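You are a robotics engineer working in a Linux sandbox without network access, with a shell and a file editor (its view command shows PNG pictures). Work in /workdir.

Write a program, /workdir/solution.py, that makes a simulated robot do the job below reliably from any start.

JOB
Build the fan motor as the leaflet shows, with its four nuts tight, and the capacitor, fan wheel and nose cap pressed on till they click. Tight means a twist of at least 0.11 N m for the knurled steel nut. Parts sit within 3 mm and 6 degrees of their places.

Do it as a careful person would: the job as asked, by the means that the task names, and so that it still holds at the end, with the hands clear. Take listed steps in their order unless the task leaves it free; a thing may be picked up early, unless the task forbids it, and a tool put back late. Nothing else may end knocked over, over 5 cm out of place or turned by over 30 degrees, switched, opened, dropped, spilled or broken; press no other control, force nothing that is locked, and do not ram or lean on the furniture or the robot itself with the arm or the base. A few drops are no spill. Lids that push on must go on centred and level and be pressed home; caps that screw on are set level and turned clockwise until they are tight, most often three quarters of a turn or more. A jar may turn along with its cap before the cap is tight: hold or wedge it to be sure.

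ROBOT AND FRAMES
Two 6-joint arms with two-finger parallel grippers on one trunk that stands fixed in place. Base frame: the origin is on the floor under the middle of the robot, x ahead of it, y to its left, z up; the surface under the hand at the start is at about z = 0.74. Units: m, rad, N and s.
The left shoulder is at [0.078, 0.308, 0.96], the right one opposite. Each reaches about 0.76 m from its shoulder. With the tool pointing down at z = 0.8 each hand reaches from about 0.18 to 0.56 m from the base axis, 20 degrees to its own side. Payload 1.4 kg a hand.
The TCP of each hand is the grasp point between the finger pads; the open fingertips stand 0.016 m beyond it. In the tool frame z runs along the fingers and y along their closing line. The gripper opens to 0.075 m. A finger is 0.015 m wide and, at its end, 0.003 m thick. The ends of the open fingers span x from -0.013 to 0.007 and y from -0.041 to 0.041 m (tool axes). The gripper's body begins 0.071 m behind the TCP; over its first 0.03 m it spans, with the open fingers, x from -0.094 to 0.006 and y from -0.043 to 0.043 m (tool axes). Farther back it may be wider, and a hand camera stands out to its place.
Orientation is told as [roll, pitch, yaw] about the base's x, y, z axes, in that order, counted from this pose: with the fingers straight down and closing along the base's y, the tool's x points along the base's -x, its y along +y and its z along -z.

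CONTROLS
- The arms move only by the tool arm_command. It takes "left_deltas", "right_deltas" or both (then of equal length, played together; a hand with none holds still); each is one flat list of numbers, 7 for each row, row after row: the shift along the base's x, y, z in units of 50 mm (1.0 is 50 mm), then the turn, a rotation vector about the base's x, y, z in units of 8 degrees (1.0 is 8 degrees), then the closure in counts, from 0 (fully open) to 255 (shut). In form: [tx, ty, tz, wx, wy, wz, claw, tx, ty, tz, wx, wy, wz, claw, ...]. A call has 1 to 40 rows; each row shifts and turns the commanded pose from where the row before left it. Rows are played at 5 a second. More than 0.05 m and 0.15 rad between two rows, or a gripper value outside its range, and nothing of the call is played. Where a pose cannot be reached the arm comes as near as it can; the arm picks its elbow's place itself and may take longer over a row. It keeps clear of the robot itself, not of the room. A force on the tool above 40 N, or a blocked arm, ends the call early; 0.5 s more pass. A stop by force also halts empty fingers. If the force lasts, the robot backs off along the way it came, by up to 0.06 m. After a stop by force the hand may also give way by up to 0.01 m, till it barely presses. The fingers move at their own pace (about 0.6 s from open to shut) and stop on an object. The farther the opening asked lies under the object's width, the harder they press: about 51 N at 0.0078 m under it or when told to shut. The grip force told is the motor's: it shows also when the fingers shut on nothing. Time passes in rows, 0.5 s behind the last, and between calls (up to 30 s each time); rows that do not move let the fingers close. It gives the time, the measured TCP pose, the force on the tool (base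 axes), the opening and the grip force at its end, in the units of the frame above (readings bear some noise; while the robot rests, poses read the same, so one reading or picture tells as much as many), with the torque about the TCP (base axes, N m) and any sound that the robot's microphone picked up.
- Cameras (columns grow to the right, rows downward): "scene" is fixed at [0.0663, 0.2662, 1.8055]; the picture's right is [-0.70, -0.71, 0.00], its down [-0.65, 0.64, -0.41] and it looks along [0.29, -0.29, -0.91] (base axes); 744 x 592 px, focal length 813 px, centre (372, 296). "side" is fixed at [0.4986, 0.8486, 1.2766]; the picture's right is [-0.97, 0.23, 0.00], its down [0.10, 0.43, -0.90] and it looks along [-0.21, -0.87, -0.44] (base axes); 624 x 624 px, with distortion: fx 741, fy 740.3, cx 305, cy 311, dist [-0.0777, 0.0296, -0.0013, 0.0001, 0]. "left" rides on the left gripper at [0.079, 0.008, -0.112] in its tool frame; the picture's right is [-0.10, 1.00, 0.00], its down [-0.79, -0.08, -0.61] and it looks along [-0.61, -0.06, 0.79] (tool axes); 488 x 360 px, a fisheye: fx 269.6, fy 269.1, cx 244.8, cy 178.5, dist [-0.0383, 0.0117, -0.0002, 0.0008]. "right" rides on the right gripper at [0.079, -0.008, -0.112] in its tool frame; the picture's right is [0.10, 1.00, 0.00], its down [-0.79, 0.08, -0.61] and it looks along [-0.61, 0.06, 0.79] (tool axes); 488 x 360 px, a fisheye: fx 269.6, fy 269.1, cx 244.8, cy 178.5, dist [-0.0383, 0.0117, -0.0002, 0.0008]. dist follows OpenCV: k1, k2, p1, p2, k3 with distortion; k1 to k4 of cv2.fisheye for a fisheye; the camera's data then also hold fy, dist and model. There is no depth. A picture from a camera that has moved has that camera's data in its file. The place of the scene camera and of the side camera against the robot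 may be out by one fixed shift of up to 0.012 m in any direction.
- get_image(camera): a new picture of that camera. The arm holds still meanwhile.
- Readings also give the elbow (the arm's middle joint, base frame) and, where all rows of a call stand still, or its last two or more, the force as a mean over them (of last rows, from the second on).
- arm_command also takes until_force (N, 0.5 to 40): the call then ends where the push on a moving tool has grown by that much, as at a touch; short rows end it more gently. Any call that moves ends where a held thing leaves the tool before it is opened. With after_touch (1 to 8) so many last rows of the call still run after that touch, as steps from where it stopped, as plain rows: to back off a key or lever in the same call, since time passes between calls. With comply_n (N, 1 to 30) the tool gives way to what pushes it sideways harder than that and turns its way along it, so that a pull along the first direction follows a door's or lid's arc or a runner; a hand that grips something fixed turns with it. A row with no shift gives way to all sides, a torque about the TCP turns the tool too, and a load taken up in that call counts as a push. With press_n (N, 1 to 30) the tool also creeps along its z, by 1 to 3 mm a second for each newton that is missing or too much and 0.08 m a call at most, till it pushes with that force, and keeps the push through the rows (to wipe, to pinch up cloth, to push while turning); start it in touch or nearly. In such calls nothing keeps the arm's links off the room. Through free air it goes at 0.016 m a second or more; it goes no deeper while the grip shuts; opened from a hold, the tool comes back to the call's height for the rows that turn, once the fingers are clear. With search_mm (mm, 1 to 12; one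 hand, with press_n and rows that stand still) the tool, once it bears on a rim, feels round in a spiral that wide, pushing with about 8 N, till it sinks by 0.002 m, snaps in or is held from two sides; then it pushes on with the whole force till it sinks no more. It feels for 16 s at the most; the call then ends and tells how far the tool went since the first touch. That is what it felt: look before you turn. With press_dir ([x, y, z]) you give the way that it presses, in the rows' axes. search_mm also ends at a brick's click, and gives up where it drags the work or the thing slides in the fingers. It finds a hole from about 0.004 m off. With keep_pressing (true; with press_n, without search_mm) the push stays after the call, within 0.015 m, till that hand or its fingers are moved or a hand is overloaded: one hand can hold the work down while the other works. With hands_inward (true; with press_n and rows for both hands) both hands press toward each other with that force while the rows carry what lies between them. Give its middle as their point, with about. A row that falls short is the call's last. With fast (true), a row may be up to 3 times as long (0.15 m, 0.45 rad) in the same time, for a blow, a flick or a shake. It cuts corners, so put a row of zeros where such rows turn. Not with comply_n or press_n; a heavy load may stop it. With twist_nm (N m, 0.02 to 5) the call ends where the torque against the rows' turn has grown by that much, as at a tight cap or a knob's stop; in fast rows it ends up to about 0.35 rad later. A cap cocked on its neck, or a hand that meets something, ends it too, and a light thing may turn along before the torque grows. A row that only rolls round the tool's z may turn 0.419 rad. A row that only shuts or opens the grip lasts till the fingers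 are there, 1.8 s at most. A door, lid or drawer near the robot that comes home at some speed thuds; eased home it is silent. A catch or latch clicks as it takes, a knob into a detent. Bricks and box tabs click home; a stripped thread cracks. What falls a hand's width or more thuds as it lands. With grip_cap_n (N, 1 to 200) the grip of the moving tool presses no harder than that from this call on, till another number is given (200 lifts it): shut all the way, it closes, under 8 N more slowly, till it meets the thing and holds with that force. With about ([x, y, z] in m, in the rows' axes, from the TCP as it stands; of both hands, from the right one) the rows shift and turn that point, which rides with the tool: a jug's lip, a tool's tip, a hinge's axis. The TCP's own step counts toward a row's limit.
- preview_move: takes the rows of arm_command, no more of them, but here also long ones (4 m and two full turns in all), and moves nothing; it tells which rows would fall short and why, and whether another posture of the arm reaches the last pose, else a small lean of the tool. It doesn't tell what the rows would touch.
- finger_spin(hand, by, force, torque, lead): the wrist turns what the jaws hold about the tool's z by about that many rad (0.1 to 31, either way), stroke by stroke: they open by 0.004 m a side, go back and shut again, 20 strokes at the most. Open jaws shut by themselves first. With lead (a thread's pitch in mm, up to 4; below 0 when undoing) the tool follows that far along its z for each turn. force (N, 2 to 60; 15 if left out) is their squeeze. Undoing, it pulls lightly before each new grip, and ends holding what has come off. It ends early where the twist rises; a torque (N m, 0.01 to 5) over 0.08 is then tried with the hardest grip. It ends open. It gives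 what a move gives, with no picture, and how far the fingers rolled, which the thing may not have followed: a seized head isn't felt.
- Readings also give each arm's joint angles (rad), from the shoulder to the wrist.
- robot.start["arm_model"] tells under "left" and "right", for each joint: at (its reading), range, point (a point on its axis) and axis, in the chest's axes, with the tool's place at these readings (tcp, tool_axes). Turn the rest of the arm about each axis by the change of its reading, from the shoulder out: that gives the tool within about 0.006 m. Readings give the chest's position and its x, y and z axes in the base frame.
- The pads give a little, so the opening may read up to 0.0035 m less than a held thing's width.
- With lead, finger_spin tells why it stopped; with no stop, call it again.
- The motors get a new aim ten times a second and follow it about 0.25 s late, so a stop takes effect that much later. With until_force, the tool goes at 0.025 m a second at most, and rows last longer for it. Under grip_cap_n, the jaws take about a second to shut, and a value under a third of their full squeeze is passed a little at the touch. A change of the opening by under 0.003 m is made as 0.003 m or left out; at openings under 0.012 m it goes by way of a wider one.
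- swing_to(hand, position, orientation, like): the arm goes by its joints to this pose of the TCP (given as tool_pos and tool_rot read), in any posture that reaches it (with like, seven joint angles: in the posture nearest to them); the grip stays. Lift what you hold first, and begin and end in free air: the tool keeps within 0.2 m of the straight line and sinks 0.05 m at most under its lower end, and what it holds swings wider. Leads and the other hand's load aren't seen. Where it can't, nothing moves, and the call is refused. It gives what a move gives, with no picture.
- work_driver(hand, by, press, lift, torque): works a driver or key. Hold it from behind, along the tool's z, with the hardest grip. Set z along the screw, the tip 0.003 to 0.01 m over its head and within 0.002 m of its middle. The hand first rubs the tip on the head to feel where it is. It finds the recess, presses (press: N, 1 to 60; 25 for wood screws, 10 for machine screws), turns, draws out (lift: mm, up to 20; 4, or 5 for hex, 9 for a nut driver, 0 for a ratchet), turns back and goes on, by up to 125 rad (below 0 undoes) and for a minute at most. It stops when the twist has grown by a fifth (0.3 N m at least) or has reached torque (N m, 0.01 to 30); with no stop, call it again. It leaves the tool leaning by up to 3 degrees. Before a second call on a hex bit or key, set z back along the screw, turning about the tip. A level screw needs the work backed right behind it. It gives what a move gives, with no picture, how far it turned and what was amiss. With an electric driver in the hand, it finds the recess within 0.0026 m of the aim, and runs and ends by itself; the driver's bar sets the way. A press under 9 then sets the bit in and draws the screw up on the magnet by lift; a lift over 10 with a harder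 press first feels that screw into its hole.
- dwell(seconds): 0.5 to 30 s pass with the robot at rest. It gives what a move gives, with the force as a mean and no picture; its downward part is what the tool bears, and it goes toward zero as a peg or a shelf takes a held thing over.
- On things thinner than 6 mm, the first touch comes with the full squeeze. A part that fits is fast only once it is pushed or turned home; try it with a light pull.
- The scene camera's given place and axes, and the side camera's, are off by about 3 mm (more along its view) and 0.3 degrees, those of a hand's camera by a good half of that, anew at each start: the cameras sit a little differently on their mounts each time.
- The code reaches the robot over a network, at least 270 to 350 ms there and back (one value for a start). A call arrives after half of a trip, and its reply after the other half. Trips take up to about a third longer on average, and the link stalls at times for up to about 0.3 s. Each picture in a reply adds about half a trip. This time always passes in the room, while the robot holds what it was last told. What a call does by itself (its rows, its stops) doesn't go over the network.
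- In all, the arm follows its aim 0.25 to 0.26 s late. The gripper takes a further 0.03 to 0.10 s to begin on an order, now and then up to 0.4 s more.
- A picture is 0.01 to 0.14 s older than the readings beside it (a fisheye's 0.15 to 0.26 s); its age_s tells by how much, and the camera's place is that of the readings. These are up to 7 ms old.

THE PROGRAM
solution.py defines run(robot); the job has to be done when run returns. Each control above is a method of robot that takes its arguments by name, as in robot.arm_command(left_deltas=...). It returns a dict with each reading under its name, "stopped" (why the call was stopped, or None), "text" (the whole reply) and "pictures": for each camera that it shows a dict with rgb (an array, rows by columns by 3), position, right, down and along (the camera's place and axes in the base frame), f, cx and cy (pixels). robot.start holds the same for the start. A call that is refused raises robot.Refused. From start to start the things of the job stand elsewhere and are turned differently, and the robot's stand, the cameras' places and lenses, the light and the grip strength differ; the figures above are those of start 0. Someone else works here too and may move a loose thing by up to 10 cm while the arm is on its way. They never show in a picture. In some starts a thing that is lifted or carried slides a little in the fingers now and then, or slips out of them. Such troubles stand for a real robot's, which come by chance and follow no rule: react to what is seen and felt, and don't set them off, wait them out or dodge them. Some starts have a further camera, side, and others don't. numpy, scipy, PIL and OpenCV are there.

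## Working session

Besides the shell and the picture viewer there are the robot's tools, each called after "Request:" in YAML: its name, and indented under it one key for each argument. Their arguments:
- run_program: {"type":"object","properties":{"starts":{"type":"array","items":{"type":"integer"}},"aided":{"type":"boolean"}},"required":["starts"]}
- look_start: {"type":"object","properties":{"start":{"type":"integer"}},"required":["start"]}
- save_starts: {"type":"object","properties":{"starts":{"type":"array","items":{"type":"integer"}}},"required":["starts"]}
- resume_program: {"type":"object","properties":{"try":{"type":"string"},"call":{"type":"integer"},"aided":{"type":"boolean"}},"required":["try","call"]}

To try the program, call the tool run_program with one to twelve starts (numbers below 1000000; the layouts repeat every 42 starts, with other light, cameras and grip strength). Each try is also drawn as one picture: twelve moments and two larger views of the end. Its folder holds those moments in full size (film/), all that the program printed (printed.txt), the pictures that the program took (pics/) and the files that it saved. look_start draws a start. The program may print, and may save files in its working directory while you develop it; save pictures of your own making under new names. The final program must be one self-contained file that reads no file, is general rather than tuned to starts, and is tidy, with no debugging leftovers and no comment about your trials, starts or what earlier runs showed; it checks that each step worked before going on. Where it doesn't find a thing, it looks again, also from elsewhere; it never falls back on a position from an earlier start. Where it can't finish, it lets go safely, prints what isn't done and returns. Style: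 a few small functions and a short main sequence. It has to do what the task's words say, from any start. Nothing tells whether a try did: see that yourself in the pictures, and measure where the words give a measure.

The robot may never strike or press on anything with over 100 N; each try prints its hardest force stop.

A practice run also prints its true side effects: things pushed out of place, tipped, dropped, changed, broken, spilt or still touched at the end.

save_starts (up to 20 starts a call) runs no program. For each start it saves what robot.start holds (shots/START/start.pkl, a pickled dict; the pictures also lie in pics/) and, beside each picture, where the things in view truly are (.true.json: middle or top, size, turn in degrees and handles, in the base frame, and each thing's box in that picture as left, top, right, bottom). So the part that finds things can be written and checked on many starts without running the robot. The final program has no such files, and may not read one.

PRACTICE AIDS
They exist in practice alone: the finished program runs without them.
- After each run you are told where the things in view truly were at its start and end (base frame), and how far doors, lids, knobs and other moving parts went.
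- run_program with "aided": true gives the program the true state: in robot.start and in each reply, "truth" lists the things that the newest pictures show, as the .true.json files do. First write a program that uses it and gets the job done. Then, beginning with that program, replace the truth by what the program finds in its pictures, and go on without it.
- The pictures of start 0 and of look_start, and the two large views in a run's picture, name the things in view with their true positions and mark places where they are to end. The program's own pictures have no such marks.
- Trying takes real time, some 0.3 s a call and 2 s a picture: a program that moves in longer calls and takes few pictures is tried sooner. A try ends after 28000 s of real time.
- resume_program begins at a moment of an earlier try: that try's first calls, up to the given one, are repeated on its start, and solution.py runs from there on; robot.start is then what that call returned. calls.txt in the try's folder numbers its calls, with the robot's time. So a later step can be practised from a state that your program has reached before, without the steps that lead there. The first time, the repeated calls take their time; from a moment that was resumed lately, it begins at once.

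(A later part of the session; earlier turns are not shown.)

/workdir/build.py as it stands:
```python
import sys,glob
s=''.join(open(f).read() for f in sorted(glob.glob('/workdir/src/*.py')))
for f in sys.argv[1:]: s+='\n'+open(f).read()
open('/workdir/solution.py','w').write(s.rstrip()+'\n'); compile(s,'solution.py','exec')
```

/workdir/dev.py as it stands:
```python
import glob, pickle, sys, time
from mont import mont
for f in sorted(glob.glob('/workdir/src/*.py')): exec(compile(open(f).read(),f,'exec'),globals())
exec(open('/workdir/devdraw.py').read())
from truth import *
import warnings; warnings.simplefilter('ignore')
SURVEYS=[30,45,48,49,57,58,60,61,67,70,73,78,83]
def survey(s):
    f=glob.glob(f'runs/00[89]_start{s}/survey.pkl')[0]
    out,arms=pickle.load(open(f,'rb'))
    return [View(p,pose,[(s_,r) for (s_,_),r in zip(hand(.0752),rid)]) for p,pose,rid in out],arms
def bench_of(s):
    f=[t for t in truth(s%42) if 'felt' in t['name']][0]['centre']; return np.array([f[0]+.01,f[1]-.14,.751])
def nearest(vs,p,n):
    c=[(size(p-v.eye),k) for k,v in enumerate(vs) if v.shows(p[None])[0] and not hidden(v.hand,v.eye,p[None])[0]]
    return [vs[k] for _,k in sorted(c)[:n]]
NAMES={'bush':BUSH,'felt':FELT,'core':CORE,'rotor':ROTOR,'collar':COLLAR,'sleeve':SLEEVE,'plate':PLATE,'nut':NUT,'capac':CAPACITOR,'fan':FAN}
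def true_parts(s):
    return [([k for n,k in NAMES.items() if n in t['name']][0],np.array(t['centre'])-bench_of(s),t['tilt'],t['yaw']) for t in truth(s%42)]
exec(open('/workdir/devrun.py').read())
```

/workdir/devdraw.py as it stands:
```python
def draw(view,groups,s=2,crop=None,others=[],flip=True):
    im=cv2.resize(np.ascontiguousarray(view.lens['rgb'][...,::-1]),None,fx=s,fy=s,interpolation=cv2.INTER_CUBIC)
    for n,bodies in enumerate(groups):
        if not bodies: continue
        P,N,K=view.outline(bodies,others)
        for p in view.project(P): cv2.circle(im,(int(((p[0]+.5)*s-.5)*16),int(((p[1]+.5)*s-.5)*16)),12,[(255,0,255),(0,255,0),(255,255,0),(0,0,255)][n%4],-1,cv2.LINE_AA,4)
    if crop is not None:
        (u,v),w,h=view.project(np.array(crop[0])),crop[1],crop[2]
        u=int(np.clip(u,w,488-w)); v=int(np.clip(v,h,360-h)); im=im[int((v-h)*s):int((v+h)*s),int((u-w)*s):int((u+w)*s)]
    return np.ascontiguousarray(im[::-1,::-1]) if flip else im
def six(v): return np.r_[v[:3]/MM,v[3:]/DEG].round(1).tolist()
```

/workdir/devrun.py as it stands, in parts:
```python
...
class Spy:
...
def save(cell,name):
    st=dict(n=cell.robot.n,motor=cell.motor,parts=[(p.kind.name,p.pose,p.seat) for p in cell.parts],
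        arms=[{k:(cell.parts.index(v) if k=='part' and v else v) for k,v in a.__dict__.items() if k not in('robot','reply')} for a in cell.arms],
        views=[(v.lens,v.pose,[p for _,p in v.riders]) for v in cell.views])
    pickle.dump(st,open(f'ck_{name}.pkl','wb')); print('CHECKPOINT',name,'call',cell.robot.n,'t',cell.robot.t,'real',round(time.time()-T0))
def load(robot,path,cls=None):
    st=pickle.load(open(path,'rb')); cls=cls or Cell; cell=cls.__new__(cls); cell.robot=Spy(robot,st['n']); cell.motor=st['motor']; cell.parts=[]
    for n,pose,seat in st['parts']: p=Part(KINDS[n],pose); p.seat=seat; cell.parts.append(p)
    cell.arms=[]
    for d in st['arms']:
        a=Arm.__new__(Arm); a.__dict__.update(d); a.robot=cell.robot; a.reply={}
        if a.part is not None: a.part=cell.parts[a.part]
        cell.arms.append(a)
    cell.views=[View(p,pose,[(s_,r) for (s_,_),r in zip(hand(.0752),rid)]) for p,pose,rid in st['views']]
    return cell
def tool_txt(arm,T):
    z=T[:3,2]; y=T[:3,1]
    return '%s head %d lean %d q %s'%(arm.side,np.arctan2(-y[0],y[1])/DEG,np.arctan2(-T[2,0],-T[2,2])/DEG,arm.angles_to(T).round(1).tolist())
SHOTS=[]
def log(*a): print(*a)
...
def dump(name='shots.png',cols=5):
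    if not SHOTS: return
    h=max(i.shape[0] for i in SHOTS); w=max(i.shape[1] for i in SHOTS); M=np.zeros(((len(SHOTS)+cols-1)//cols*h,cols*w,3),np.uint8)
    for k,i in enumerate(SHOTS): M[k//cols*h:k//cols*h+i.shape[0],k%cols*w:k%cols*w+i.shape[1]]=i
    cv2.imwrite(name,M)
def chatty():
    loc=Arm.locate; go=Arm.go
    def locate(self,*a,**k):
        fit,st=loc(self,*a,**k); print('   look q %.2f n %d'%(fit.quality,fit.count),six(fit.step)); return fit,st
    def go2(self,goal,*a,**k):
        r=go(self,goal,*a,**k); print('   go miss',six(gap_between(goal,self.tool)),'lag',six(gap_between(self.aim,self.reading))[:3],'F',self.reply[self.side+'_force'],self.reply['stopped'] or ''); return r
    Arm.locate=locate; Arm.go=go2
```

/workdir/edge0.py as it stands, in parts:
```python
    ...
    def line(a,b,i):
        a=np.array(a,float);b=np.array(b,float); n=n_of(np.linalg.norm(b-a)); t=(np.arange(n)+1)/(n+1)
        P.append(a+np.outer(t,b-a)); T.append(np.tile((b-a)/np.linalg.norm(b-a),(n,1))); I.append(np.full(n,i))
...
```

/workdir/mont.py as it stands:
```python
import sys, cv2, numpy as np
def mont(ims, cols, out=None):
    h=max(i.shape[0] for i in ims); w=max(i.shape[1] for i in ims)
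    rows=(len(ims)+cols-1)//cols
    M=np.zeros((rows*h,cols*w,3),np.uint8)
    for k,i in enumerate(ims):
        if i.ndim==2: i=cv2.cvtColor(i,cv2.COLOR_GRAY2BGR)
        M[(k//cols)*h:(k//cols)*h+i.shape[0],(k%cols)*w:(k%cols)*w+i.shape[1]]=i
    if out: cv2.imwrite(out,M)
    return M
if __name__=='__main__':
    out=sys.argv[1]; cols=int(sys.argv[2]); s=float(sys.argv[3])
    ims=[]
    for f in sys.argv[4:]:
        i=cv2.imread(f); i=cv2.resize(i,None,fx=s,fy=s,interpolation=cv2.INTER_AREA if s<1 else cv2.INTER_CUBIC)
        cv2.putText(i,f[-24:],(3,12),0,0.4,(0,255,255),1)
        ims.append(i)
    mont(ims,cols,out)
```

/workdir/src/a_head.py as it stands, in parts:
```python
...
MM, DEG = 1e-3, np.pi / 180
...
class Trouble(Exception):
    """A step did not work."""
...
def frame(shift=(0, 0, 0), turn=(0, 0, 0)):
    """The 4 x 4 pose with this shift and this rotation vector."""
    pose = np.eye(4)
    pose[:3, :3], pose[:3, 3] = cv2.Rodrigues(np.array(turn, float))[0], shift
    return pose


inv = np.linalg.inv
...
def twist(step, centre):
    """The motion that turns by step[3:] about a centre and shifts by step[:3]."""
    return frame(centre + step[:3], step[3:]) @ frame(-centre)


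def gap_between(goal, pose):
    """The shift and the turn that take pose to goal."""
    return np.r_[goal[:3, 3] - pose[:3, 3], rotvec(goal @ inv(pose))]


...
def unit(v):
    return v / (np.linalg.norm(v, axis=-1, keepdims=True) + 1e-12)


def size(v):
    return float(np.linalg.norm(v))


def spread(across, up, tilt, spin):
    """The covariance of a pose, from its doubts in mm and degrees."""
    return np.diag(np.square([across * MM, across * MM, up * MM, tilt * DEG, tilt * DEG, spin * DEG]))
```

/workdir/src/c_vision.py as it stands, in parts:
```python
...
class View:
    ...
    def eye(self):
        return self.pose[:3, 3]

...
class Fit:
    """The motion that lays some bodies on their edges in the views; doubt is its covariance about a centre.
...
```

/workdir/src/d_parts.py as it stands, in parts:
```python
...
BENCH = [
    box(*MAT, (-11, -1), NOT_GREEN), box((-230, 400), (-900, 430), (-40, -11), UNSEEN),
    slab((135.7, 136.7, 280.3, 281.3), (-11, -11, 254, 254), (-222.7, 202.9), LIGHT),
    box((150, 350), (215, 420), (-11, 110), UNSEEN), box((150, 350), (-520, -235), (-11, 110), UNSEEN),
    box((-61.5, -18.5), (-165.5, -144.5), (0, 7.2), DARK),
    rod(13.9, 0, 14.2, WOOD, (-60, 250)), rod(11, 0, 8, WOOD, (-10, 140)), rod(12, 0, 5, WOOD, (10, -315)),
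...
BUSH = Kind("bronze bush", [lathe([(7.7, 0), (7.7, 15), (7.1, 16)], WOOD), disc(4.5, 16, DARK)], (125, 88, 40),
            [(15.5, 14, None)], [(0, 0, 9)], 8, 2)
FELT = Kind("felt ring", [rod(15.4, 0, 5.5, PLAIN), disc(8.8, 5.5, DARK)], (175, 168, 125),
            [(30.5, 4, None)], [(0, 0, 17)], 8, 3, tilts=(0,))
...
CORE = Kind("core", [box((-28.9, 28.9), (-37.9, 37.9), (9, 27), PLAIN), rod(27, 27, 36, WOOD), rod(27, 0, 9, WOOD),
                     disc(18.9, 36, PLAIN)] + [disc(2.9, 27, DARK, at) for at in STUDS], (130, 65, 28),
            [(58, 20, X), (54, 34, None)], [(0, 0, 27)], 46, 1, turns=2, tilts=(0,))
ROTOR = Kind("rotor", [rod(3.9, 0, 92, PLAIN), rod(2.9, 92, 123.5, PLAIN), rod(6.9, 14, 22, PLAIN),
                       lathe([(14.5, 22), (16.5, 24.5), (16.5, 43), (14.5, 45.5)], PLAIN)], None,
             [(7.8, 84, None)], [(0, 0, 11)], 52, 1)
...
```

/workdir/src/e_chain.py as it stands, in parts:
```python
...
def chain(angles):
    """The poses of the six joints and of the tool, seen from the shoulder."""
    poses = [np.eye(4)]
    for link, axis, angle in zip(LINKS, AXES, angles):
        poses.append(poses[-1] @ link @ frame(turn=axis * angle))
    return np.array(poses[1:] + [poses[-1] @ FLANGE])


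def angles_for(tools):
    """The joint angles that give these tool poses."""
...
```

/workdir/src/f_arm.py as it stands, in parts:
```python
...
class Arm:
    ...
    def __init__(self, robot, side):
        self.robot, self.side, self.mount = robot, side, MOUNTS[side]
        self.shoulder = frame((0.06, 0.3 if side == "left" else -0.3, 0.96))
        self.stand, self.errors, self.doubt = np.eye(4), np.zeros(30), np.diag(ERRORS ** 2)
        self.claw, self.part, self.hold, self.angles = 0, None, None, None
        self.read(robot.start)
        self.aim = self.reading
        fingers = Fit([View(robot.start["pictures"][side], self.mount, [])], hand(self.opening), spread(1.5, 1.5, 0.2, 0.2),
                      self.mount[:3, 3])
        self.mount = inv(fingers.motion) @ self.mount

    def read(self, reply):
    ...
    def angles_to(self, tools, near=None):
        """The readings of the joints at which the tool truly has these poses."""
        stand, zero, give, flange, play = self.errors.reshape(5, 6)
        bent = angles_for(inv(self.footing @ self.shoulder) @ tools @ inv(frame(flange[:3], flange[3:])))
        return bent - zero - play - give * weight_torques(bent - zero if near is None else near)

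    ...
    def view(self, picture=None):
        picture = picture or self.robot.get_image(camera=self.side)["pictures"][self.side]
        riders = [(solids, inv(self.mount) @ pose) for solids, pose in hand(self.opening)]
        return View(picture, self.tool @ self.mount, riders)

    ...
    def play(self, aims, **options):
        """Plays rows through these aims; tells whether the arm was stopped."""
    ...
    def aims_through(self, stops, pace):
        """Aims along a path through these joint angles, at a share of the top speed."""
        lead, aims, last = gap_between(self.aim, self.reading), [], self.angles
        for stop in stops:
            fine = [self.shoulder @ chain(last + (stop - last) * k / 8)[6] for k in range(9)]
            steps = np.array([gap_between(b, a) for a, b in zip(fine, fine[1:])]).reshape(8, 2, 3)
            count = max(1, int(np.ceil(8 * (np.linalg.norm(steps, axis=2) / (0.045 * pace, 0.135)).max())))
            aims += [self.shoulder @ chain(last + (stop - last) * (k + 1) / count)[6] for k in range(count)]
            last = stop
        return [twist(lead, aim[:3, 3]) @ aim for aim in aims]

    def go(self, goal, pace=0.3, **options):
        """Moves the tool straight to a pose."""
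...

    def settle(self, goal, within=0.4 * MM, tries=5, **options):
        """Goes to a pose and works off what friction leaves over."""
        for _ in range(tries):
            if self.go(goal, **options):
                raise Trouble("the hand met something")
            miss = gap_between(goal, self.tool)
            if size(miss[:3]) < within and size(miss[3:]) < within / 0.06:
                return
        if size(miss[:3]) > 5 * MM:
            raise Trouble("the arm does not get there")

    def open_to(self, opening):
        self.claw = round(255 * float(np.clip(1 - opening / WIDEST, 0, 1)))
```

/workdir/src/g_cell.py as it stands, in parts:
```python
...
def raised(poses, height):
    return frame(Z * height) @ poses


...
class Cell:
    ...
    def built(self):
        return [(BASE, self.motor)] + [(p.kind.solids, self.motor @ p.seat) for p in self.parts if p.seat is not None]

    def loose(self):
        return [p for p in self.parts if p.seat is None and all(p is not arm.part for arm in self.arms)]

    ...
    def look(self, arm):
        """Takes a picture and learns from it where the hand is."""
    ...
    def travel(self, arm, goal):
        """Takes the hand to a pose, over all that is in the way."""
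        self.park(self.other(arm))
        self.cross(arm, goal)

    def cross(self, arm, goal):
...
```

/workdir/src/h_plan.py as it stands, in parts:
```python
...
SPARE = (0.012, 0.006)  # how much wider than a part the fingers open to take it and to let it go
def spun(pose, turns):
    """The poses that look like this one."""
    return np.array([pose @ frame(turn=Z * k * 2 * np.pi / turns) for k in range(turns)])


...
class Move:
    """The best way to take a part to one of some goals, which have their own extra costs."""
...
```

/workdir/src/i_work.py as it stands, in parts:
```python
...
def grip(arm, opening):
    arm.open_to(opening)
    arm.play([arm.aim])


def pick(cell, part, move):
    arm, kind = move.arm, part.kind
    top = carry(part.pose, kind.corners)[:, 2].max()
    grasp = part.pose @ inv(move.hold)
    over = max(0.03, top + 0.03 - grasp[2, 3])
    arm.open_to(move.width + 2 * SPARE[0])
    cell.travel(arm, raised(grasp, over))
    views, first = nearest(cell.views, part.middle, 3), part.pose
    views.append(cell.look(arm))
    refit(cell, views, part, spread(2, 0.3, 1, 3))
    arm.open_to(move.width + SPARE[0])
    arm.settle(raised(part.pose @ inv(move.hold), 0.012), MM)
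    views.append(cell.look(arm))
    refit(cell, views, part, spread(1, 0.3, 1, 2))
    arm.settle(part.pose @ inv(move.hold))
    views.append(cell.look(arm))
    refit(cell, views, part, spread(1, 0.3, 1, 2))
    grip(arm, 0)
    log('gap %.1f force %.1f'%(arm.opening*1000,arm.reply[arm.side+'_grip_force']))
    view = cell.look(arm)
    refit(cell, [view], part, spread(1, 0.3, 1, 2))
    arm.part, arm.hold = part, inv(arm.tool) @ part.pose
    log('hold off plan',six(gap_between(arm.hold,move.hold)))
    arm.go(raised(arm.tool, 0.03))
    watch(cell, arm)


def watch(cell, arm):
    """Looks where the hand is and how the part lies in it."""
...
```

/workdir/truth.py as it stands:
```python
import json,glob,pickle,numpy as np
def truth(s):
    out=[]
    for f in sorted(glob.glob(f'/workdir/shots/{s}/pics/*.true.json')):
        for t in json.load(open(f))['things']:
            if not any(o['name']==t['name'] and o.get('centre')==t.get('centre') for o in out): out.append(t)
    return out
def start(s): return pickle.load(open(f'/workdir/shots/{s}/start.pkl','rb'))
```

Request:
resume_program:
  try: "runs/010_start0"
  call: 26

```text
start 0: the program ran to its end; ended at 132 s after 53 calls; force stops 0; side effects: none; picture: runs/011_start0/film.png
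truly, at the start (base frame, m): bronze bush middle [0.39, 0.113, 0.759], turned -14.0 degrees; oil felt ring middle [0.429, 0.13, 0.762], turned -90.0 degrees; wound motor core middle [0.461, 0.219, 0.769], turned -161.0 degrees; motor rotor middle [0.268, 0.05, 0.813], turned -2.0 degrees; red shaft collar middle [0.534, 0.065, 0.757], turned -142.0 degrees; black stud sleeve middle [0.376, 0.287, 0.76], turned 177.0 degrees; black stud sleeve middle [0.388, 0.188, 0.76], turned 121.0 degrees; black stud sleeve middle [0.528, 0.22, 0.76], turned -109.0 degrees; black stud sleeve middle [0.345, -0.114, 0.76], turned 4.0 degrees; bearing plate middle [0.499, -0.18, 0.769], turned -90.0 degrees; knurled steel nut middle [0.439, -0.163, 0.758], turned -180.0 degrees; knurled steel nut middle [0.338, -0.192, 0.758], turned -153.0 degrees; knurled steel nut middle [0.339, -0.277, 0.758], turned -167.0 degrees; knurled steel nut middle [0.345, -0.323, 0.758], turned 122.0 degrees; black run capacitor middle [0.262, -0.001, 0.758], turned -169.0 degrees; teal fan wheel middle [0.455, -0.332, 0.77], turned 81.0 degrees
truly, at the end (base frame, m): bronze bush middle [0.438, -0.009, 0.769], turned -30.0 degrees; oil felt ring middle [0.429, 0.13, 0.762], turned -90.0 degrees; wound motor core middle [0.461, 0.219, 0.769], turned -161.0 degrees; motor rotor middle [0.268, 0.05, 0.813], turned -2.0 degrees; red shaft collar middle [0.534, 0.065, 0.757], turned -142.0 degrees; black stud sleeve middle [0.376, 0.287, 0.76], turned 177.0 degrees; black stud sleeve middle [0.388, 0.188, 0.76], turned 121.0 degrees; black stud sleeve middle [0.528, 0.22, 0.76], turned -109.0 degrees; black stud sleeve middle [0.345, -0.114, 0.76], turned 4.0 degrees; bearing plate middle [0.499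, -0.18, 0.769], turned -90.0 degrees; knurled steel nut middle [0.439, -0.163, 0.758], turned -180.0 degrees; knurled steel nut middle [0.338, -0.192, 0.758], turned -153.0 degrees; knurled steel nut middle [0.339, -0.277, 0.758], turned -167.0 degrees; knurled steel nut middle [0.345, -0.323, 0.758], turned 122.0 degrees; black run capacitor middle [0.262, -0.001, 0.758], turned -169.0 degrees; teal fan wheel middle [0.455, -0.332, 0.77], turned 81.0 degrees
, -0.9, 0.8, -0.2, -0.3, -0.1] lag [0.1, -0.4, -0.3] F [2.7, -1.3, 0.9] 
   go miss [0.8, -0.8, 0.5, -0.1, -0.2, -0.0] lag [0.9, -1.1, 0.1] F [1.8, -0.4, -0.4] 
   go miss [-0.5, 0.1, 0.0, 0.1, 0.0, -0.0] lag [0.2, -0.9, 0.1] F [-3.5, 3.7, -0.3] 
   go miss [0.1, -0.5, 0.9, 0.0, -0.1, -0.0] lag [0.2, -1.3, 1.0] F [2.3, -2.0, 0.4] 
   go miss [0.0, 1.0, 0.3, 0.1, 0.1, 0.1] lag [0.0, -0.3, 1.2] F [-1.1, 0.7, -1.6] 
   look q 0.39 n 1129 [-0.4, -0.3, 0.1, 0.0, 0.2, -0.0]
refit bronze bush q 0.60 n 25 [-0.1, 0.0, 0.0, 0.0, -0.2, 0.0]
part off [0.4, -0.7, 10.8, -0.1, -0.4, -0.0]
h 0.006
   go miss [-0.5, 0.3, -2.0, -0.0, 0.2, -0.0] lag [-0.5, -0.0, -0.8] F [-6.4, 4.4, 0.5] 
   go miss [-0.7, -0.1, -0.1, 0.0, 0.2, -0.1] lag [-1.3, -0.1, -0.9] F [2.4, -1.7, 1.8] 
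   go miss [-0.7, -0.1, 0.0, 0.0, 0.2, -0.1] lag [-2.1, -0.1, -1.0] F [2.3, -0.9, 0.9] 
   go miss [-0.6, -0.0, 0.0, 0.1, 0.2, -0.0] lag [-2.8, -0.1, -1.0] F [-1.6, 1.1, 0.2] 
   go miss [-0.4, 0.1, -0.4, -0.0, 0.0, -0.0] lag [-3.3, 0.1, -1.5] F [-3.5, 3.6, 0.3] 
   go miss [-0.2, 0.3, -0.3, -0.0, 0.0, -0.0] lag [-3.6, 0.5, -1.9] F [-2.2, 2.3, 1.2] 
   go miss [-0.2, 0.3, -0.3, -0.0, 0.0, -0.0] lag [-3.9, 0.9, -2.2] F [-2.7, 1.0, 0.4] 
   go miss [-0.4, 0.3, 0.6, 0.0, 0.0, -0.0] lag [-4.3, 1.3, -1.7] F [3.4, -3.0, 0.6] 
   look q 0.39 n 1124 [0.1, 0.7, 0.1, 0.1, 0.3, 0.0]
refit bronze bush q 0.56 n 17 [0.0, -0.1, 0.1, -0.1, -0.3, -0.0]
part off [0.5, -1.0, 5.5, -0.1, -0.4, -0.0]
h 0.002
   go miss [-0.8, 0.2, -0.3, -0.1, 0.2, 0.1] lag [-5.2, 1.5, -2.0] F [-4.4, 3.8, 0.1] 
   go miss [0.0, 1.0, -0.2, 0.0, 0.1, 0.2] lag [-5.2, 2.6, -2.3] F [-2.5, 2.9, 1.4] 
   go miss [-0.7, 0.1, 0.1, 0.1, -0.2, -0.0] lag [-6.1, 2.6, -2.2] F [-4.9, 3.6, 1.1] 
   go miss [-0.0, 0.3, 1.7, 0.2, 0.1, 0.0] lag [-6.4, 3.0, -0.5] F [4.0, -4.0, -0.1] 
   go miss [0.0, 0.3, 0.9, 0.1, 0.0, 0.0] lag [-6.5, 3.4, 0.3] F [5.0, -5.5, -1.9] 
   go miss [0.1, 0.5, 0.7, 0.1, 0.0, 0.0] lag [-6.4, 3.9, 0.9] F [-0.7, 0.9, -1.9] 
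   go miss [0.8, 0.7, -1.8, -0.2, -0.1, 0.1] lag [-5.8, 4.8, -1.0] F [-4.3, 3.8, 0.2] 
   go miss [0.2, -0.8, -1.4, -0.1, -0.2, -0.2] lag [-5.8, 4.0, -2.3] F [2.5, -2.6, 0.6] 
   look q 0.39 n 1117 [-0.5, 1.7, -0.4, 0.1, 0.3, 0.2]
refit bronze bush q 0.53 n 16 [0.1, 0.1, -0.0, -0.3, -0.1, 0.0]
part off [0.4, -0.8, 3.8, -0.3, -0.1, 0.0]
   go miss [0.0, -1.2, 1.7, -0.2, -0.4, -0.1] lag [-1.7, -0.2, 3.1] F [-0.6, -0.2, -3.4] 
   look q 0.43 n 1117 [0.0, 0.2, 0.9, -0.1, -0.2, 0.1]
CHECKPOINT bush call 79 t 131.7 real 109
```

```bash
cd /workdir && head -n 32 runs/011_start0/printed.txt; tail -n 2 runs/011_start0/calls.txt; sed -n 1,3p runs/011_start0/calls.txt
```

```text
   look q 0.45 n 589 [2.7, -1.1, -2.2, -0.0, -0.4, -0.2]
refit bronze bush q 0.62 n 118 [-0.3, 0.5, -0.3, 0.0, -0.2, 0.3]
   go miss [0.8, -0.0, 0.3, 0.2, 0.1, 0.4] lag [-0.4, 0.5, -1.6] F [-0.2, 0.7, 2.4] 
   look q 0.42 n 533 [-0.3, -0.8, -1.0, -0.2, 0.1, -0.2]
refit bronze bush q 0.63 n 167 [0.0, -0.1, -0.2, -0.1, -0.4, 0.1]
   go miss [-0.4, -0.6, 0.9, -0.2, -0.1, -0.1] lag [-1.0, -0.1, -0.9] F [1.9, -0.8, 1.1] 
   go miss [1.4, -1.3, 1.9, -0.1, -0.1, -0.2] lag [0.3, -1.3, 1.0] F [4.0, -3.0, -2.5] 
   go miss [-1.0, 1.0, 0.0, -0.0, 0.2, -0.0] lag [-0.9, -0.4, 0.9] F [-1.1, 1.5, -1.3] 
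   go miss [0.9, -0.4, 0.7, -0.1, 0.0, -0.1] lag [-0.2, -0.7, 1.5] F [2.7, -1.3, -1.6] 
   go miss [0.3, -0.0, -0.2, -0.0, 0.1, -0.1] lag [0.0, -0.7, 1.3] F [-1.0, -0.1, -2.0] 
   look q 0.41 n 480 [-0.1, 0.1, -0.2, -0.1, 0.1, -0.0]
refit bronze bush q 0.63 n 219 [0.1, 0.1, -0.0, -0.3, -0.2, -0.0]
gap 14.4 force 51.0
   look q 0.42 n 519 [0.9, 0.9, -0.1, -0.2, -0.0, 0.1]
refit bronze bush q 0.69 n 40 [-0.2, -1.1, 0.2, -0.3, -0.1, 0.0]
hold off plan [0.2, -0.2, 0.8, 0.2, -0.6, -0.1]
   go miss [1.2, 0.0, 0.8, -0.1, -0.2, 0.1] lag [0.1, -0.7, 1.3] F [0.9, -0.7, -3.2] 
   look q 0.47 n 678 [-0.4, -0.1, -0.0, -0.0, -0.3, -0.2]
refit bronze bush q 0.71 n 39 [-0.2, 0.0, 0.1, -0.0, -0.0, -0.0]
   look q 0.39 n 1110 [-0.1, 0.7, 0.2, 0.0, 0.4, 0.1]
refit bronze bush q 0.59 n 27 [-0.0, 0.1, 0.0, -0.1, -0.1, 0.0]
h 0.011
   go miss [0.9, -0.5, 0.6, -0.2, -0.0, -0.0] lag [-0.1, 0.1, -0.8] F [-6.2, 3.3, 1.5] 
   go miss [-0.4, -0.3, 1.0, 0.1, -0.1, 0.1] lag [-0.5, -0.0, 0.2] F [-5.4, 4.1, -0.1] 
   go miss [-0.2, 0.3, 0.3, 0.2, -0.1, 0.2] lag [-0.9, 0.3, 0.4] F [-1.0, 0.9, -0.6] 
   go miss [1.2, -0.9, 1.0, -0.3, -0.0, 0.0] lag [0.4, -0.4, 1.4] F [4.7, -3.1, -1.2] 
   go miss [0.1, 0.2, 0.0, -0.2, 0.1, 0.1] lag [0.4, -0.1, 1.4] F [-1.0, 2.0, -1.6] 
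   look q 0.38 n 1100 [-0.7, -0.9, 0.8, 0.1, 0.2, -0.2]
refit bronze bush q 0.64 n 24 [-0.2, -0.1, 0.1, 0.0, -0.1, 0.0]
part off [0.5, 0.7, 10.4, 0.2, -0.3, 0.1]
h 0.011
   go miss [-1.4, 1.1, -1.4, 0.3, 0.2, -0.0] lag [-1.2, 1.0, -0.2] F [-3.9, 2.4, -0.5] 
78 131.7 s arm_command
79 132.1 s get_image
1 14.9 s arm_command
2 17.1 s arm_command
3 17.5 s get_image
```

View /workdir/runs/011_start0/shots.png

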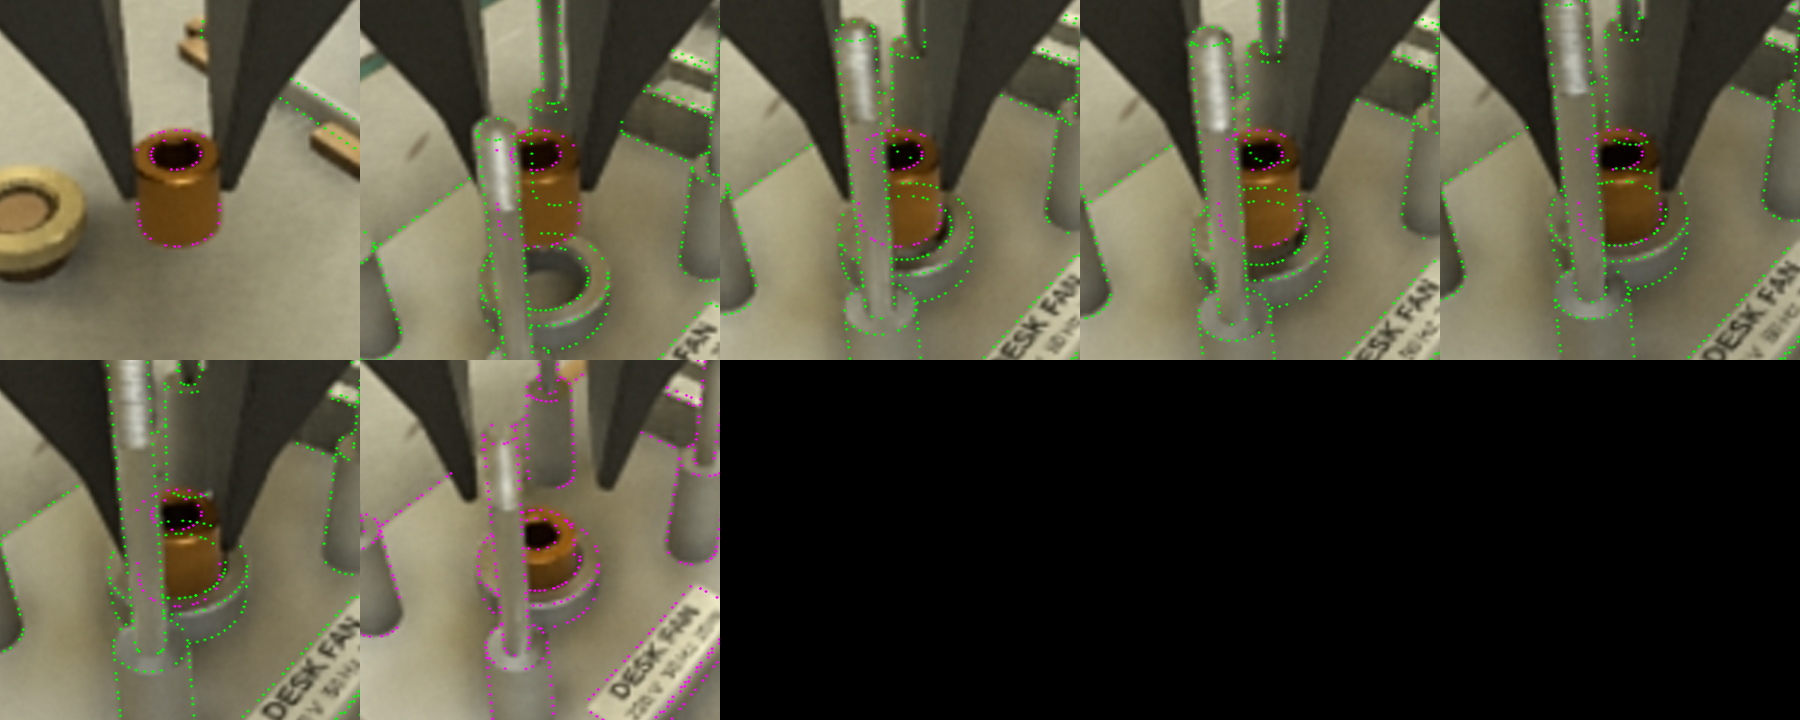

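```bash
cd /workdir && cat > x3.py <<'E'
def run(robot):
    cell=load(robot,'/workdir/runs/011_start0/ck_bush.pkl'); arm=cell.arms[0]; R=cell.robot; L=[]
    arm.go(raised(arm.tool,.03))
    r=R.get_image(camera='left'); print(list(r.keys()))
    def note(tag): L.append((tag,R.t,angles_for(inv(arm.shoulder)@arm.aim),arm.angles.copy(),arm.aim.copy(),arm.reading.copy(),np.array(arm.reply['left_joint angles']),arm.reply['left_force']))
    def step(d,n=1):
        arm.play([frame(np.array(d)*MM*(k+1)/n)@arm.aim for k in range(n)]); note('m')
        arm.read(R.dwell(seconds=.5)); note('d')
    note('s')
    for k in range(3): arm.read(R.dwell(seconds=1)); note('d')
    for ax in (Z,X,Y):
        for sg,n in ((1,5),(-1,10),(1,5)):
            for k in range(n): step(ax*sg*.7)
    for ax in (Z,X,Y):
        for sg in (1,-1,-1,1): step(ax*sg*8,2)
    pickle.dump(L,open('L.pkl','wb'))
E
python3 build.py devdraw.py devrun.py x3.py
```

```text
(no output)
```

Request:
resume_program:
  try: "runs/011_start0"
  call: 79

```text
start 0: the program ran to its end; ended at 318 s after 149 calls; force stops 0; side effects: none; picture: runs/012_start0/film.png
truly, at the start (base frame, m): bronze bush middle [0.39, 0.113, 0.759], turned -14.0 degrees; oil felt ring middle [0.429, 0.13, 0.762], turned -90.0 degrees; wound motor core middle [0.461, 0.219, 0.769], turned -161.0 degrees; motor rotor middle [0.268, 0.05, 0.813], turned -2.0 degrees; red shaft collar middle [0.534, 0.065, 0.757], turned -142.0 degrees; black stud sleeve middle [0.376, 0.287, 0.76], turned 177.0 degrees; black stud sleeve middle [0.388, 0.188, 0.76], turned 121.0 degrees; black stud sleeve middle [0.528, 0.22, 0.76], turned -109.0 degrees; black stud sleeve middle [0.345, -0.114, 0.76], turned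 4.0 degrees; bearing plate middle [0.499, -0.18, 0.769], turned -90.0 degrees; knurled steel nut middle [0.439, -0.163, 0.758], turned -180.0 degrees; knurled steel nut middle [0.338, -0.192, 0.758], turned -153.0 degrees; knurled steel nut middle [0.339, -0.277, 0.758], turned -167.0 degrees; knurled steel nut middle [0.345, -0.323, 0.758], turned 122.0 degrees; black run capacitor middle [0.262, -0.001, 0.758], turned -169.0 degrees; teal fan wheel middle [0.455, -0.332, 0.77], turned 81.0 degrees
truly, at the end (base frame, m): bronze bush middle [0.438, -0.009, 0.769], turned -30.0 degrees; oil felt ring middle [0.429, 0.13, 0.762], turned -90.0 degrees; wound motor core middle [0.461, 0.219, 0.769], turned -161.0 degrees; motor rotor middle [0.268, 0.05, 0.813], turned -2.0 degrees; red shaft collar middle [0.534, 0.065, 0.757], turned -142.0 degrees; black stud sleeve middle [0.376, 0.287, 0.76], turned 177.0 degrees; black stud sleeve middle [0.388, 0.188, 0.76], turned 121.0 degrees; black stud sleeve middle [0.528, 0.22, 0.76], turned -109.0 degrees; black stud sleeve middle [0.345, -0.114, 0.76], turned 4.0 degrees; bearing plate middle [0.499, -0.18, 0.769], turned -90.0 degrees; knurled steel nut middle [0.439, -0.163, 0.758], turned -180.0 degrees; knurled steel nut middle [0.338, -0.192, 0.758], turned -153.0 degrees; knurled steel nut middle [0.339, -0.277, 0.758], turned -167.0 degrees; knurled steel nut middle [0.345, -0.323, 0.758], turned 122.0 degrees; black run capacitor middle [0.262, -0.001, 0.758], turned -169.0 degrees; teal fan wheel middle [0.455, -0.332, 0.77], turned 81.0 degrees
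['stopped', 'text', 'taken', 'pictures']
```

```bash
cd /workdir && cat > t21.py <<'E'
exec(open('dev.py').read())
L=pickle.load(open('runs/012_start0/L.pkl','rb'))
A=np.array([l[2] for l in L]);Q=np.array([l[3] for l in L]); PA=np.array([l[4][:3,3] for l in L]); PR=np.array([l[5][:3,3] for l in L])
W,H=1800,110; im=np.full((9*H,W,3),255,np.uint8)
def plot(row,ys,sc,name):
    for y,c in zip(ys,[(0,0,255),(255,0,0)]):
        pts=np.c_[np.arange(len(y))*W/len(y),row*H+H/2-np.clip(y*sc,-H/2,H/2)].astype(np.int32); cv2.polylines(im,[pts],False,c,1,cv2.LINE_AA)
        for p,l in zip(pts,L): cv2.circle(im,tuple(map(int,p)),2 if l[0]=='m' else 0,c,-1)
    cv2.putText(im,name,(2,row*H+12),0,.45,(0,0,0),1); cv2.line(im,(0,row*H),(W,row*H),(0,0,0))
for k in range(3): plot(k,[(PA-PA[0])[:,k],(PR-PA[0])[:,k]],10000,'xyz'[k]+' +-5.5mm')
for k in range(6): plot(3+k,[(A-A[0])[:,k],(Q-A[0])[:,k]],2500,'q%d +-22mrad'%(k+1))
cv2.imwrite('v/a.png',im); print(L[1][1],L[2][1],L[4][1],L[5][1],L[6][1])
E
python3 t21.py
```

```text
136.5 138.3 141.2 142.6 143.7
```

View /workdir/v/a.png

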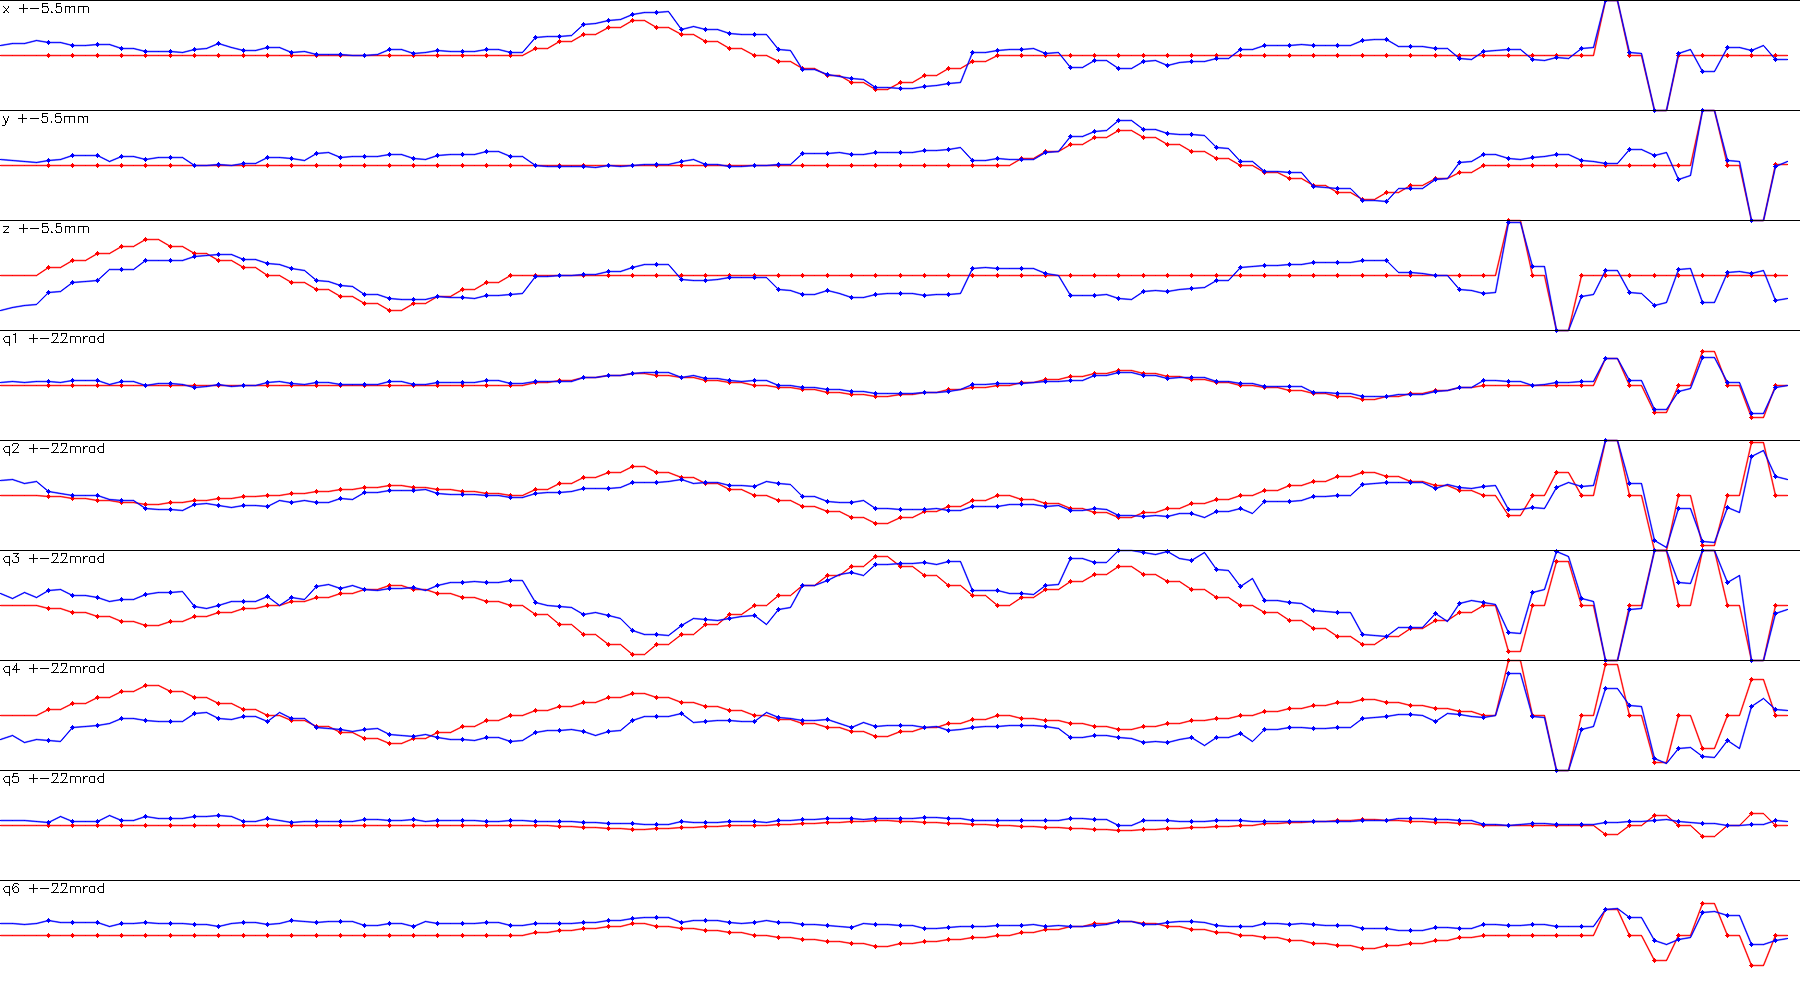

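```bash
cd /workdir && cat > x3.py <<'E'
def run(robot):
    cell=load(robot,'/workdir/runs/011_start0/ck_bush.pkl'); arm=cell.arms[0]; R=cell.robot
    arm.go(raised(arm.tool,.012)); A=arm.aim; rng=np.random.default_rng(1)
    side=unit(np.cross(Z,A[:3,3]-arm.shoulder[:3,3])); out=np.cross(side,Z)
    for name,path in (('z8 2rows',[Z*8,Z*8,Z*4,0*Z]),('z8 5rows',[Z*8]+[Z*8*(1-k/5) for k in range(6)]),('z8 side4',[(Z*8+side*4)*k for k in (1,1,.66,.33,0)]),
         ('z8 side4 in4',[(Z*8+side*4-out*4)*k for k in (1,1,.66,.33,0)]),('z4 side3',[(Z*4+side*3)*k for k in (1,1,.5,0)]),
         ('dither',[(side+out+Z*.5)*4*(-.7)**k for k in range(8)]+[Z*0])):
        E=[];V=[]
        for k in range(7):
            G=frame(rng.uniform(-1,1,3)*MM)@A
            arm.play([frame(p*MM)@G for p in path]); E.append((arm.reading-G)[:3,3])
            v=arm.view(); f,_=arm.locate(v,[(BENCH,np.eye(4))]+cell.built(),[p.body for p in cell.loose()]); V.append(gap_between(f.motion@np.eye(4)@arm.tool,arm.tool)[:3])
        E=np.array(E)[1:]*1000; V=np.array(V)[1:]*1000; B=np.c_[out,side,Z]
        print(name,'read mean',(E@B).mean(0).round(2),'sd',(E@B).std(0).round(2),'vision mean',(V@B).mean(0).round(2),'sd',(V@B).std(0).round(2),'true sd',((E-V)@B).std(0).round(2))
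E
python3 build.py devdraw.py devrun.py x3.py
```

```text
(no output)
```

Request:
resume_program:
  try: "runs/011_start0"
  call: 79

```text
start 0: the program ran to its end; ended at 265 s after 85 calls; force stops 0; side effects: none; picture: runs/013_start0/film.png
truly, at the start (base frame, m): bronze bush middle [0.39, 0.113, 0.759], turned -14.0 degrees; oil felt ring middle [0.429, 0.13, 0.762], turned -90.0 degrees; wound motor core middle [0.461, 0.219, 0.769], turned -161.0 degrees; motor rotor middle [0.268, 0.05, 0.813], turned -2.0 degrees; red shaft collar middle [0.534, 0.065, 0.757], turned -142.0 degrees; black stud sleeve middle [0.376, 0.287, 0.76], turned 177.0 degrees; black stud sleeve middle [0.388, 0.188, 0.76], turned 121.0 degrees; black stud sleeve middle [0.528, 0.22, 0.76], turned -109.0 degrees; black stud sleeve middle [0.345, -0.114, 0.76], turned 4.0 degrees; bearing plate middle [0.499, -0.18, 0.769], turned -90.0 degrees; knurled steel nut middle [0.439, -0.163, 0.758], turned -180.0 degrees; knurled steel nut middle [0.338, -0.192, 0.758], turned -153.0 degrees; knurled steel nut middle [0.339, -0.277, 0.758], turned -167.0 degrees; knurled steel nut middle [0.345, -0.323, 0.758], turned 122.0 degrees; black run capacitor middle [0.262, -0.001, 0.758], turned -169.0 degrees; teal fan wheel middle [0.455, -0.332, 0.77], turned 81.0 degrees
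truly, at the end (base frame, m): bronze bush middle [0.438, -0.009, 0.769], turned -30.0 degrees; oil felt ring middle [0.429, 0.13, 0.762], turned -90.0 degrees; wound motor core middle [0.461, 0.219, 0.769], turned -161.0 degrees; motor rotor middle [0.268, 0.05, 0.813], turned -2.0 degrees; red shaft collar middle [0.534, 0.065, 0.757], turned -142.0 degrees; black stud sleeve middle [0.376, 0.287, 0.76], turned 177.0 degrees; black stud sleeve middle [0.388, 0.188, 0.76], turned 121.0 degrees; black stud sleeve middle [0.528, 0.22, 0.76], turned -109.0 degrees; black stud sleeve middle [0.345, -0.114, 0.76], turned 4.0 degrees; bearing plate middle [0.499, -0.18, 0.769], turned -90.0 degrees; knurled steel nut middle [0.439, -0.163, 0.758], turned -180.0 degrees; knurled steel nut middle [0.338, -0.192, 0.758], turned -153.0 degrees; knurled steel nut middle [0.339, -0.277, 0.758], turned -167.0 degrees; knurled steel nut middle [0.345, -0.323, 0.758], turned 122.0 degrees; black run capacitor middle [0.262, -0.001, 0.758], turned -169.0 degrees; teal fan wheel middle [0.455, -0.332, 0.77], turned 81.0 degrees
z8 2rows read mean [-0.78  0.39  0.95] sd [0.43 0.29 0.55] vision mean [-0.74 -1.12 -0.32] sd [0.08 0.42 0.11] true sd [0.43 0.19 0.59]
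z8 5rows read mean [-0.7   0.35  1.13] sd [0.58 0.24 0.81] vision mean [-0.7  -0.27 -0.36] sd [0.09 0.65 0.1 ] true sd [0.54 0.53 0.82]
z8 side4 read mean [-1.2   0.9   1.45] sd [0.82 0.37 0.53] vision mean [-0.65 -1.27 -0.09] sd [0.2  0.15 0.38] true sd [0.77 0.33 0.56]
z8 side4 in4 read mean [-2.01  0.76  1.7 ] sd [0.57 0.21 0.33] vision mean [-0.73 -1.1  -0.34] sd [0.09 0.09 0.09] true sd [0.58 0.24 0.36]
z4 side3 read mean [-0.4   0.81  2.2 ] sd [0.39 0.19 0.76] vision mean [-0.61 -0.91  0.14] sd [0.27 0.2  0.28] true sd [0.55 0.27 0.82]
dither read mean [-0.65  0.52  1.72] sd [0.45 0.35 0.84] vision mean [-0.73 -0.54  0.14] sd [0.07 0.29 0.18] true sd [0.48 0.19 0.88]
```

```bash
cd /workdir
python3 - <<'E'
s=open('src/f_arm.py').read()
s=s.replace("self.claw, self.part, self.hold, self.angles = 0, None, None, None","self.claw, self.part, self.hold, self.angles, self.lead = 0, None, None, None, np.zeros(6)")
s=s.replace("        lead, aims, last = gap_between(self.aim, self.reading), [], self.angles\n","        aims, last = [], self.angles\n").replace("[twist(lead, aim","[twist(self.lead, aim")
a=s.index("    def settle("); b=s.index("    def open_to(")
s=s[:a]+'''    def settle(self, goal, within, tries=4):
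        """Goes to a pose in free air, and learns how far the aim has to lead the tool there."""
        for _ in range(tries):
            if self.go(goal):
                raise Trouble("the hand met something")
            miss = gap_between(goal, self.tool)
            self.lead = self.lead + miss * (0.9 if size(miss[:3]) > 2 * MM else 0.5)
            if size(miss[:2]) < within and abs(miss[2]) < MM:
                return
        if size(miss[:3]) > 4 * MM:
            raise Trouble("the arm does not get there")

    def press(self, force, way, seconds=1.0, **options):
        """Pushes along a way with a force."""
        ahead = self.shoulder @ chain(self.angles_to(frame(0.01 * way) @ self.tool))[6]
        way = unit(ahead[:3, 3] - self.reading[:3, 3]).tolist()
        self.play([self.aim] * round(5 * seconds), press_n=force, press_dir=way, **options)

'''+s[b:]
open('src/f_arm.py','w').write(s)
s=open('src/d_parts.py').read()
s=s.replace("[(0, 0, 9)], 8, 2)","[(0, 0, 10)], 7, 2)")
open('src/d_parts.py','w').write(s)
s=open('src/i_work.py').read()
s=s.replace("arm.settle(part.pose @ inv(move.hold))","arm.settle(part.pose @ inv(move.hold), MM)")
s+='''def height(arm, goal):
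    return (arm.tool @ arm.hold)[2, 3] - goal[2, 3]


def insert(cell, arm, goal, off=np.zeros(3)):
    part = arm.part
    kind = part.kind

    def above(h):
        return raised(frame(off) @ goal @ inv(arm.hold), h)

    cell.travel(arm, above(kind.depth + 0.015))
    watch(cell, arm)
    arm.settle(above(kind.depth + 0.005), MM)
    watch(cell, arm)
    arm.settle(above(kind.depth + 0.002), 0.4 * MM)
    watch(cell, arm)
    log('part off',six(gap_between(part.pose,goal)))
    arm.go(above(kind.depth - 0.005), pace=0.03)
    log('height',height(arm,goal)*1000-kind.depth*1000)
    if height(arm, goal) > kind.depth - 0.0025:
        watch(cell, arm)
        log('part off',six(gap_between(part.pose,goal)))
        arm.press(6, -Z, search_mm=4)
        log(arm.reply['text'])
    else:
        arm.go(above(kind.drop), pace=0.08)
    watch(cell, arm)
    log('part off',six(gap_between(part.pose,goal)))


def let_go(cell, arm, width):
    arm.aim = arm.reading
    grip(arm, width + SPARE[1])
    arm.part, arm.lead = None, np.zeros(6)


'''
open('src/i_work.py','w').write(s)
s=open('devrun.py').read()
s=s.replace("a.robot=cell.robot; a.reply={}","a.robot=cell.robot; a.reply={}; a.__dict__.setdefault('lead',np.zeros(6))")
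s+='''
def do_part(cell,kind,k=0,off=np.zeros(3),seat=None):
    print('=====',kind.name)
    part=[p for p in cell.loose() if p.kind is kind][0]; seat=kind.seats[k] if seat is None else seat
    goals=spun(seat,kind.turns); m=Move(cell,part,raised(cell.motor@goals,kind.drop)); arm=m.arm; goal=goals[m.goal]
    print('%.1f'%m.cost,tool_txt(m.arm,part.pose@inv(m.hold)),'->',tool_txt(m.arm,goal@inv(m.hold)))
    pick(cell,part,m); insert(cell,arm,cell.motor@goal,off)
    let_go(cell,arm,m.width); part.seat=goal
    arm.go(raised(arm.tool,.025)); v=cell.look(arm); part.pose=cell.motor@goal
    f=Fit([v],[part.body],spread(1,1.5,2,2),part.middle,[b for b in cell.built() if b[1] is not None and b[0] is not kind.solids]); print('seated q %.2f'%f.quality,f.count,six(f.step))
    SHOTS.append(draw(v,[cell.built()],3,(part.middle,60,60),[]))
    save(cell,kind.name.split()[-1]+str(k))
'''
open('devrun.py','w').write(s)
E
sed -i "s/, 3), part.middle/XX/" src/i_work.py
cat > x4.py <<'E'
def run(robot):
    cell=load(robot,'/workdir/runs/011_start0/ck_bush.pkl'); chatty()
    [p for p in cell.parts if p.kind is BUSH][0].seat[2,3]=.010
    try:
        do_part(cell,FELT); do_part(cell,CORE); do_part(cell,ROTOR)
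    finally: dump(cols=7); print(' '*3000)
E
python3 build.py devdraw.py devrun.py x4.py
```

```text
(no output)
```

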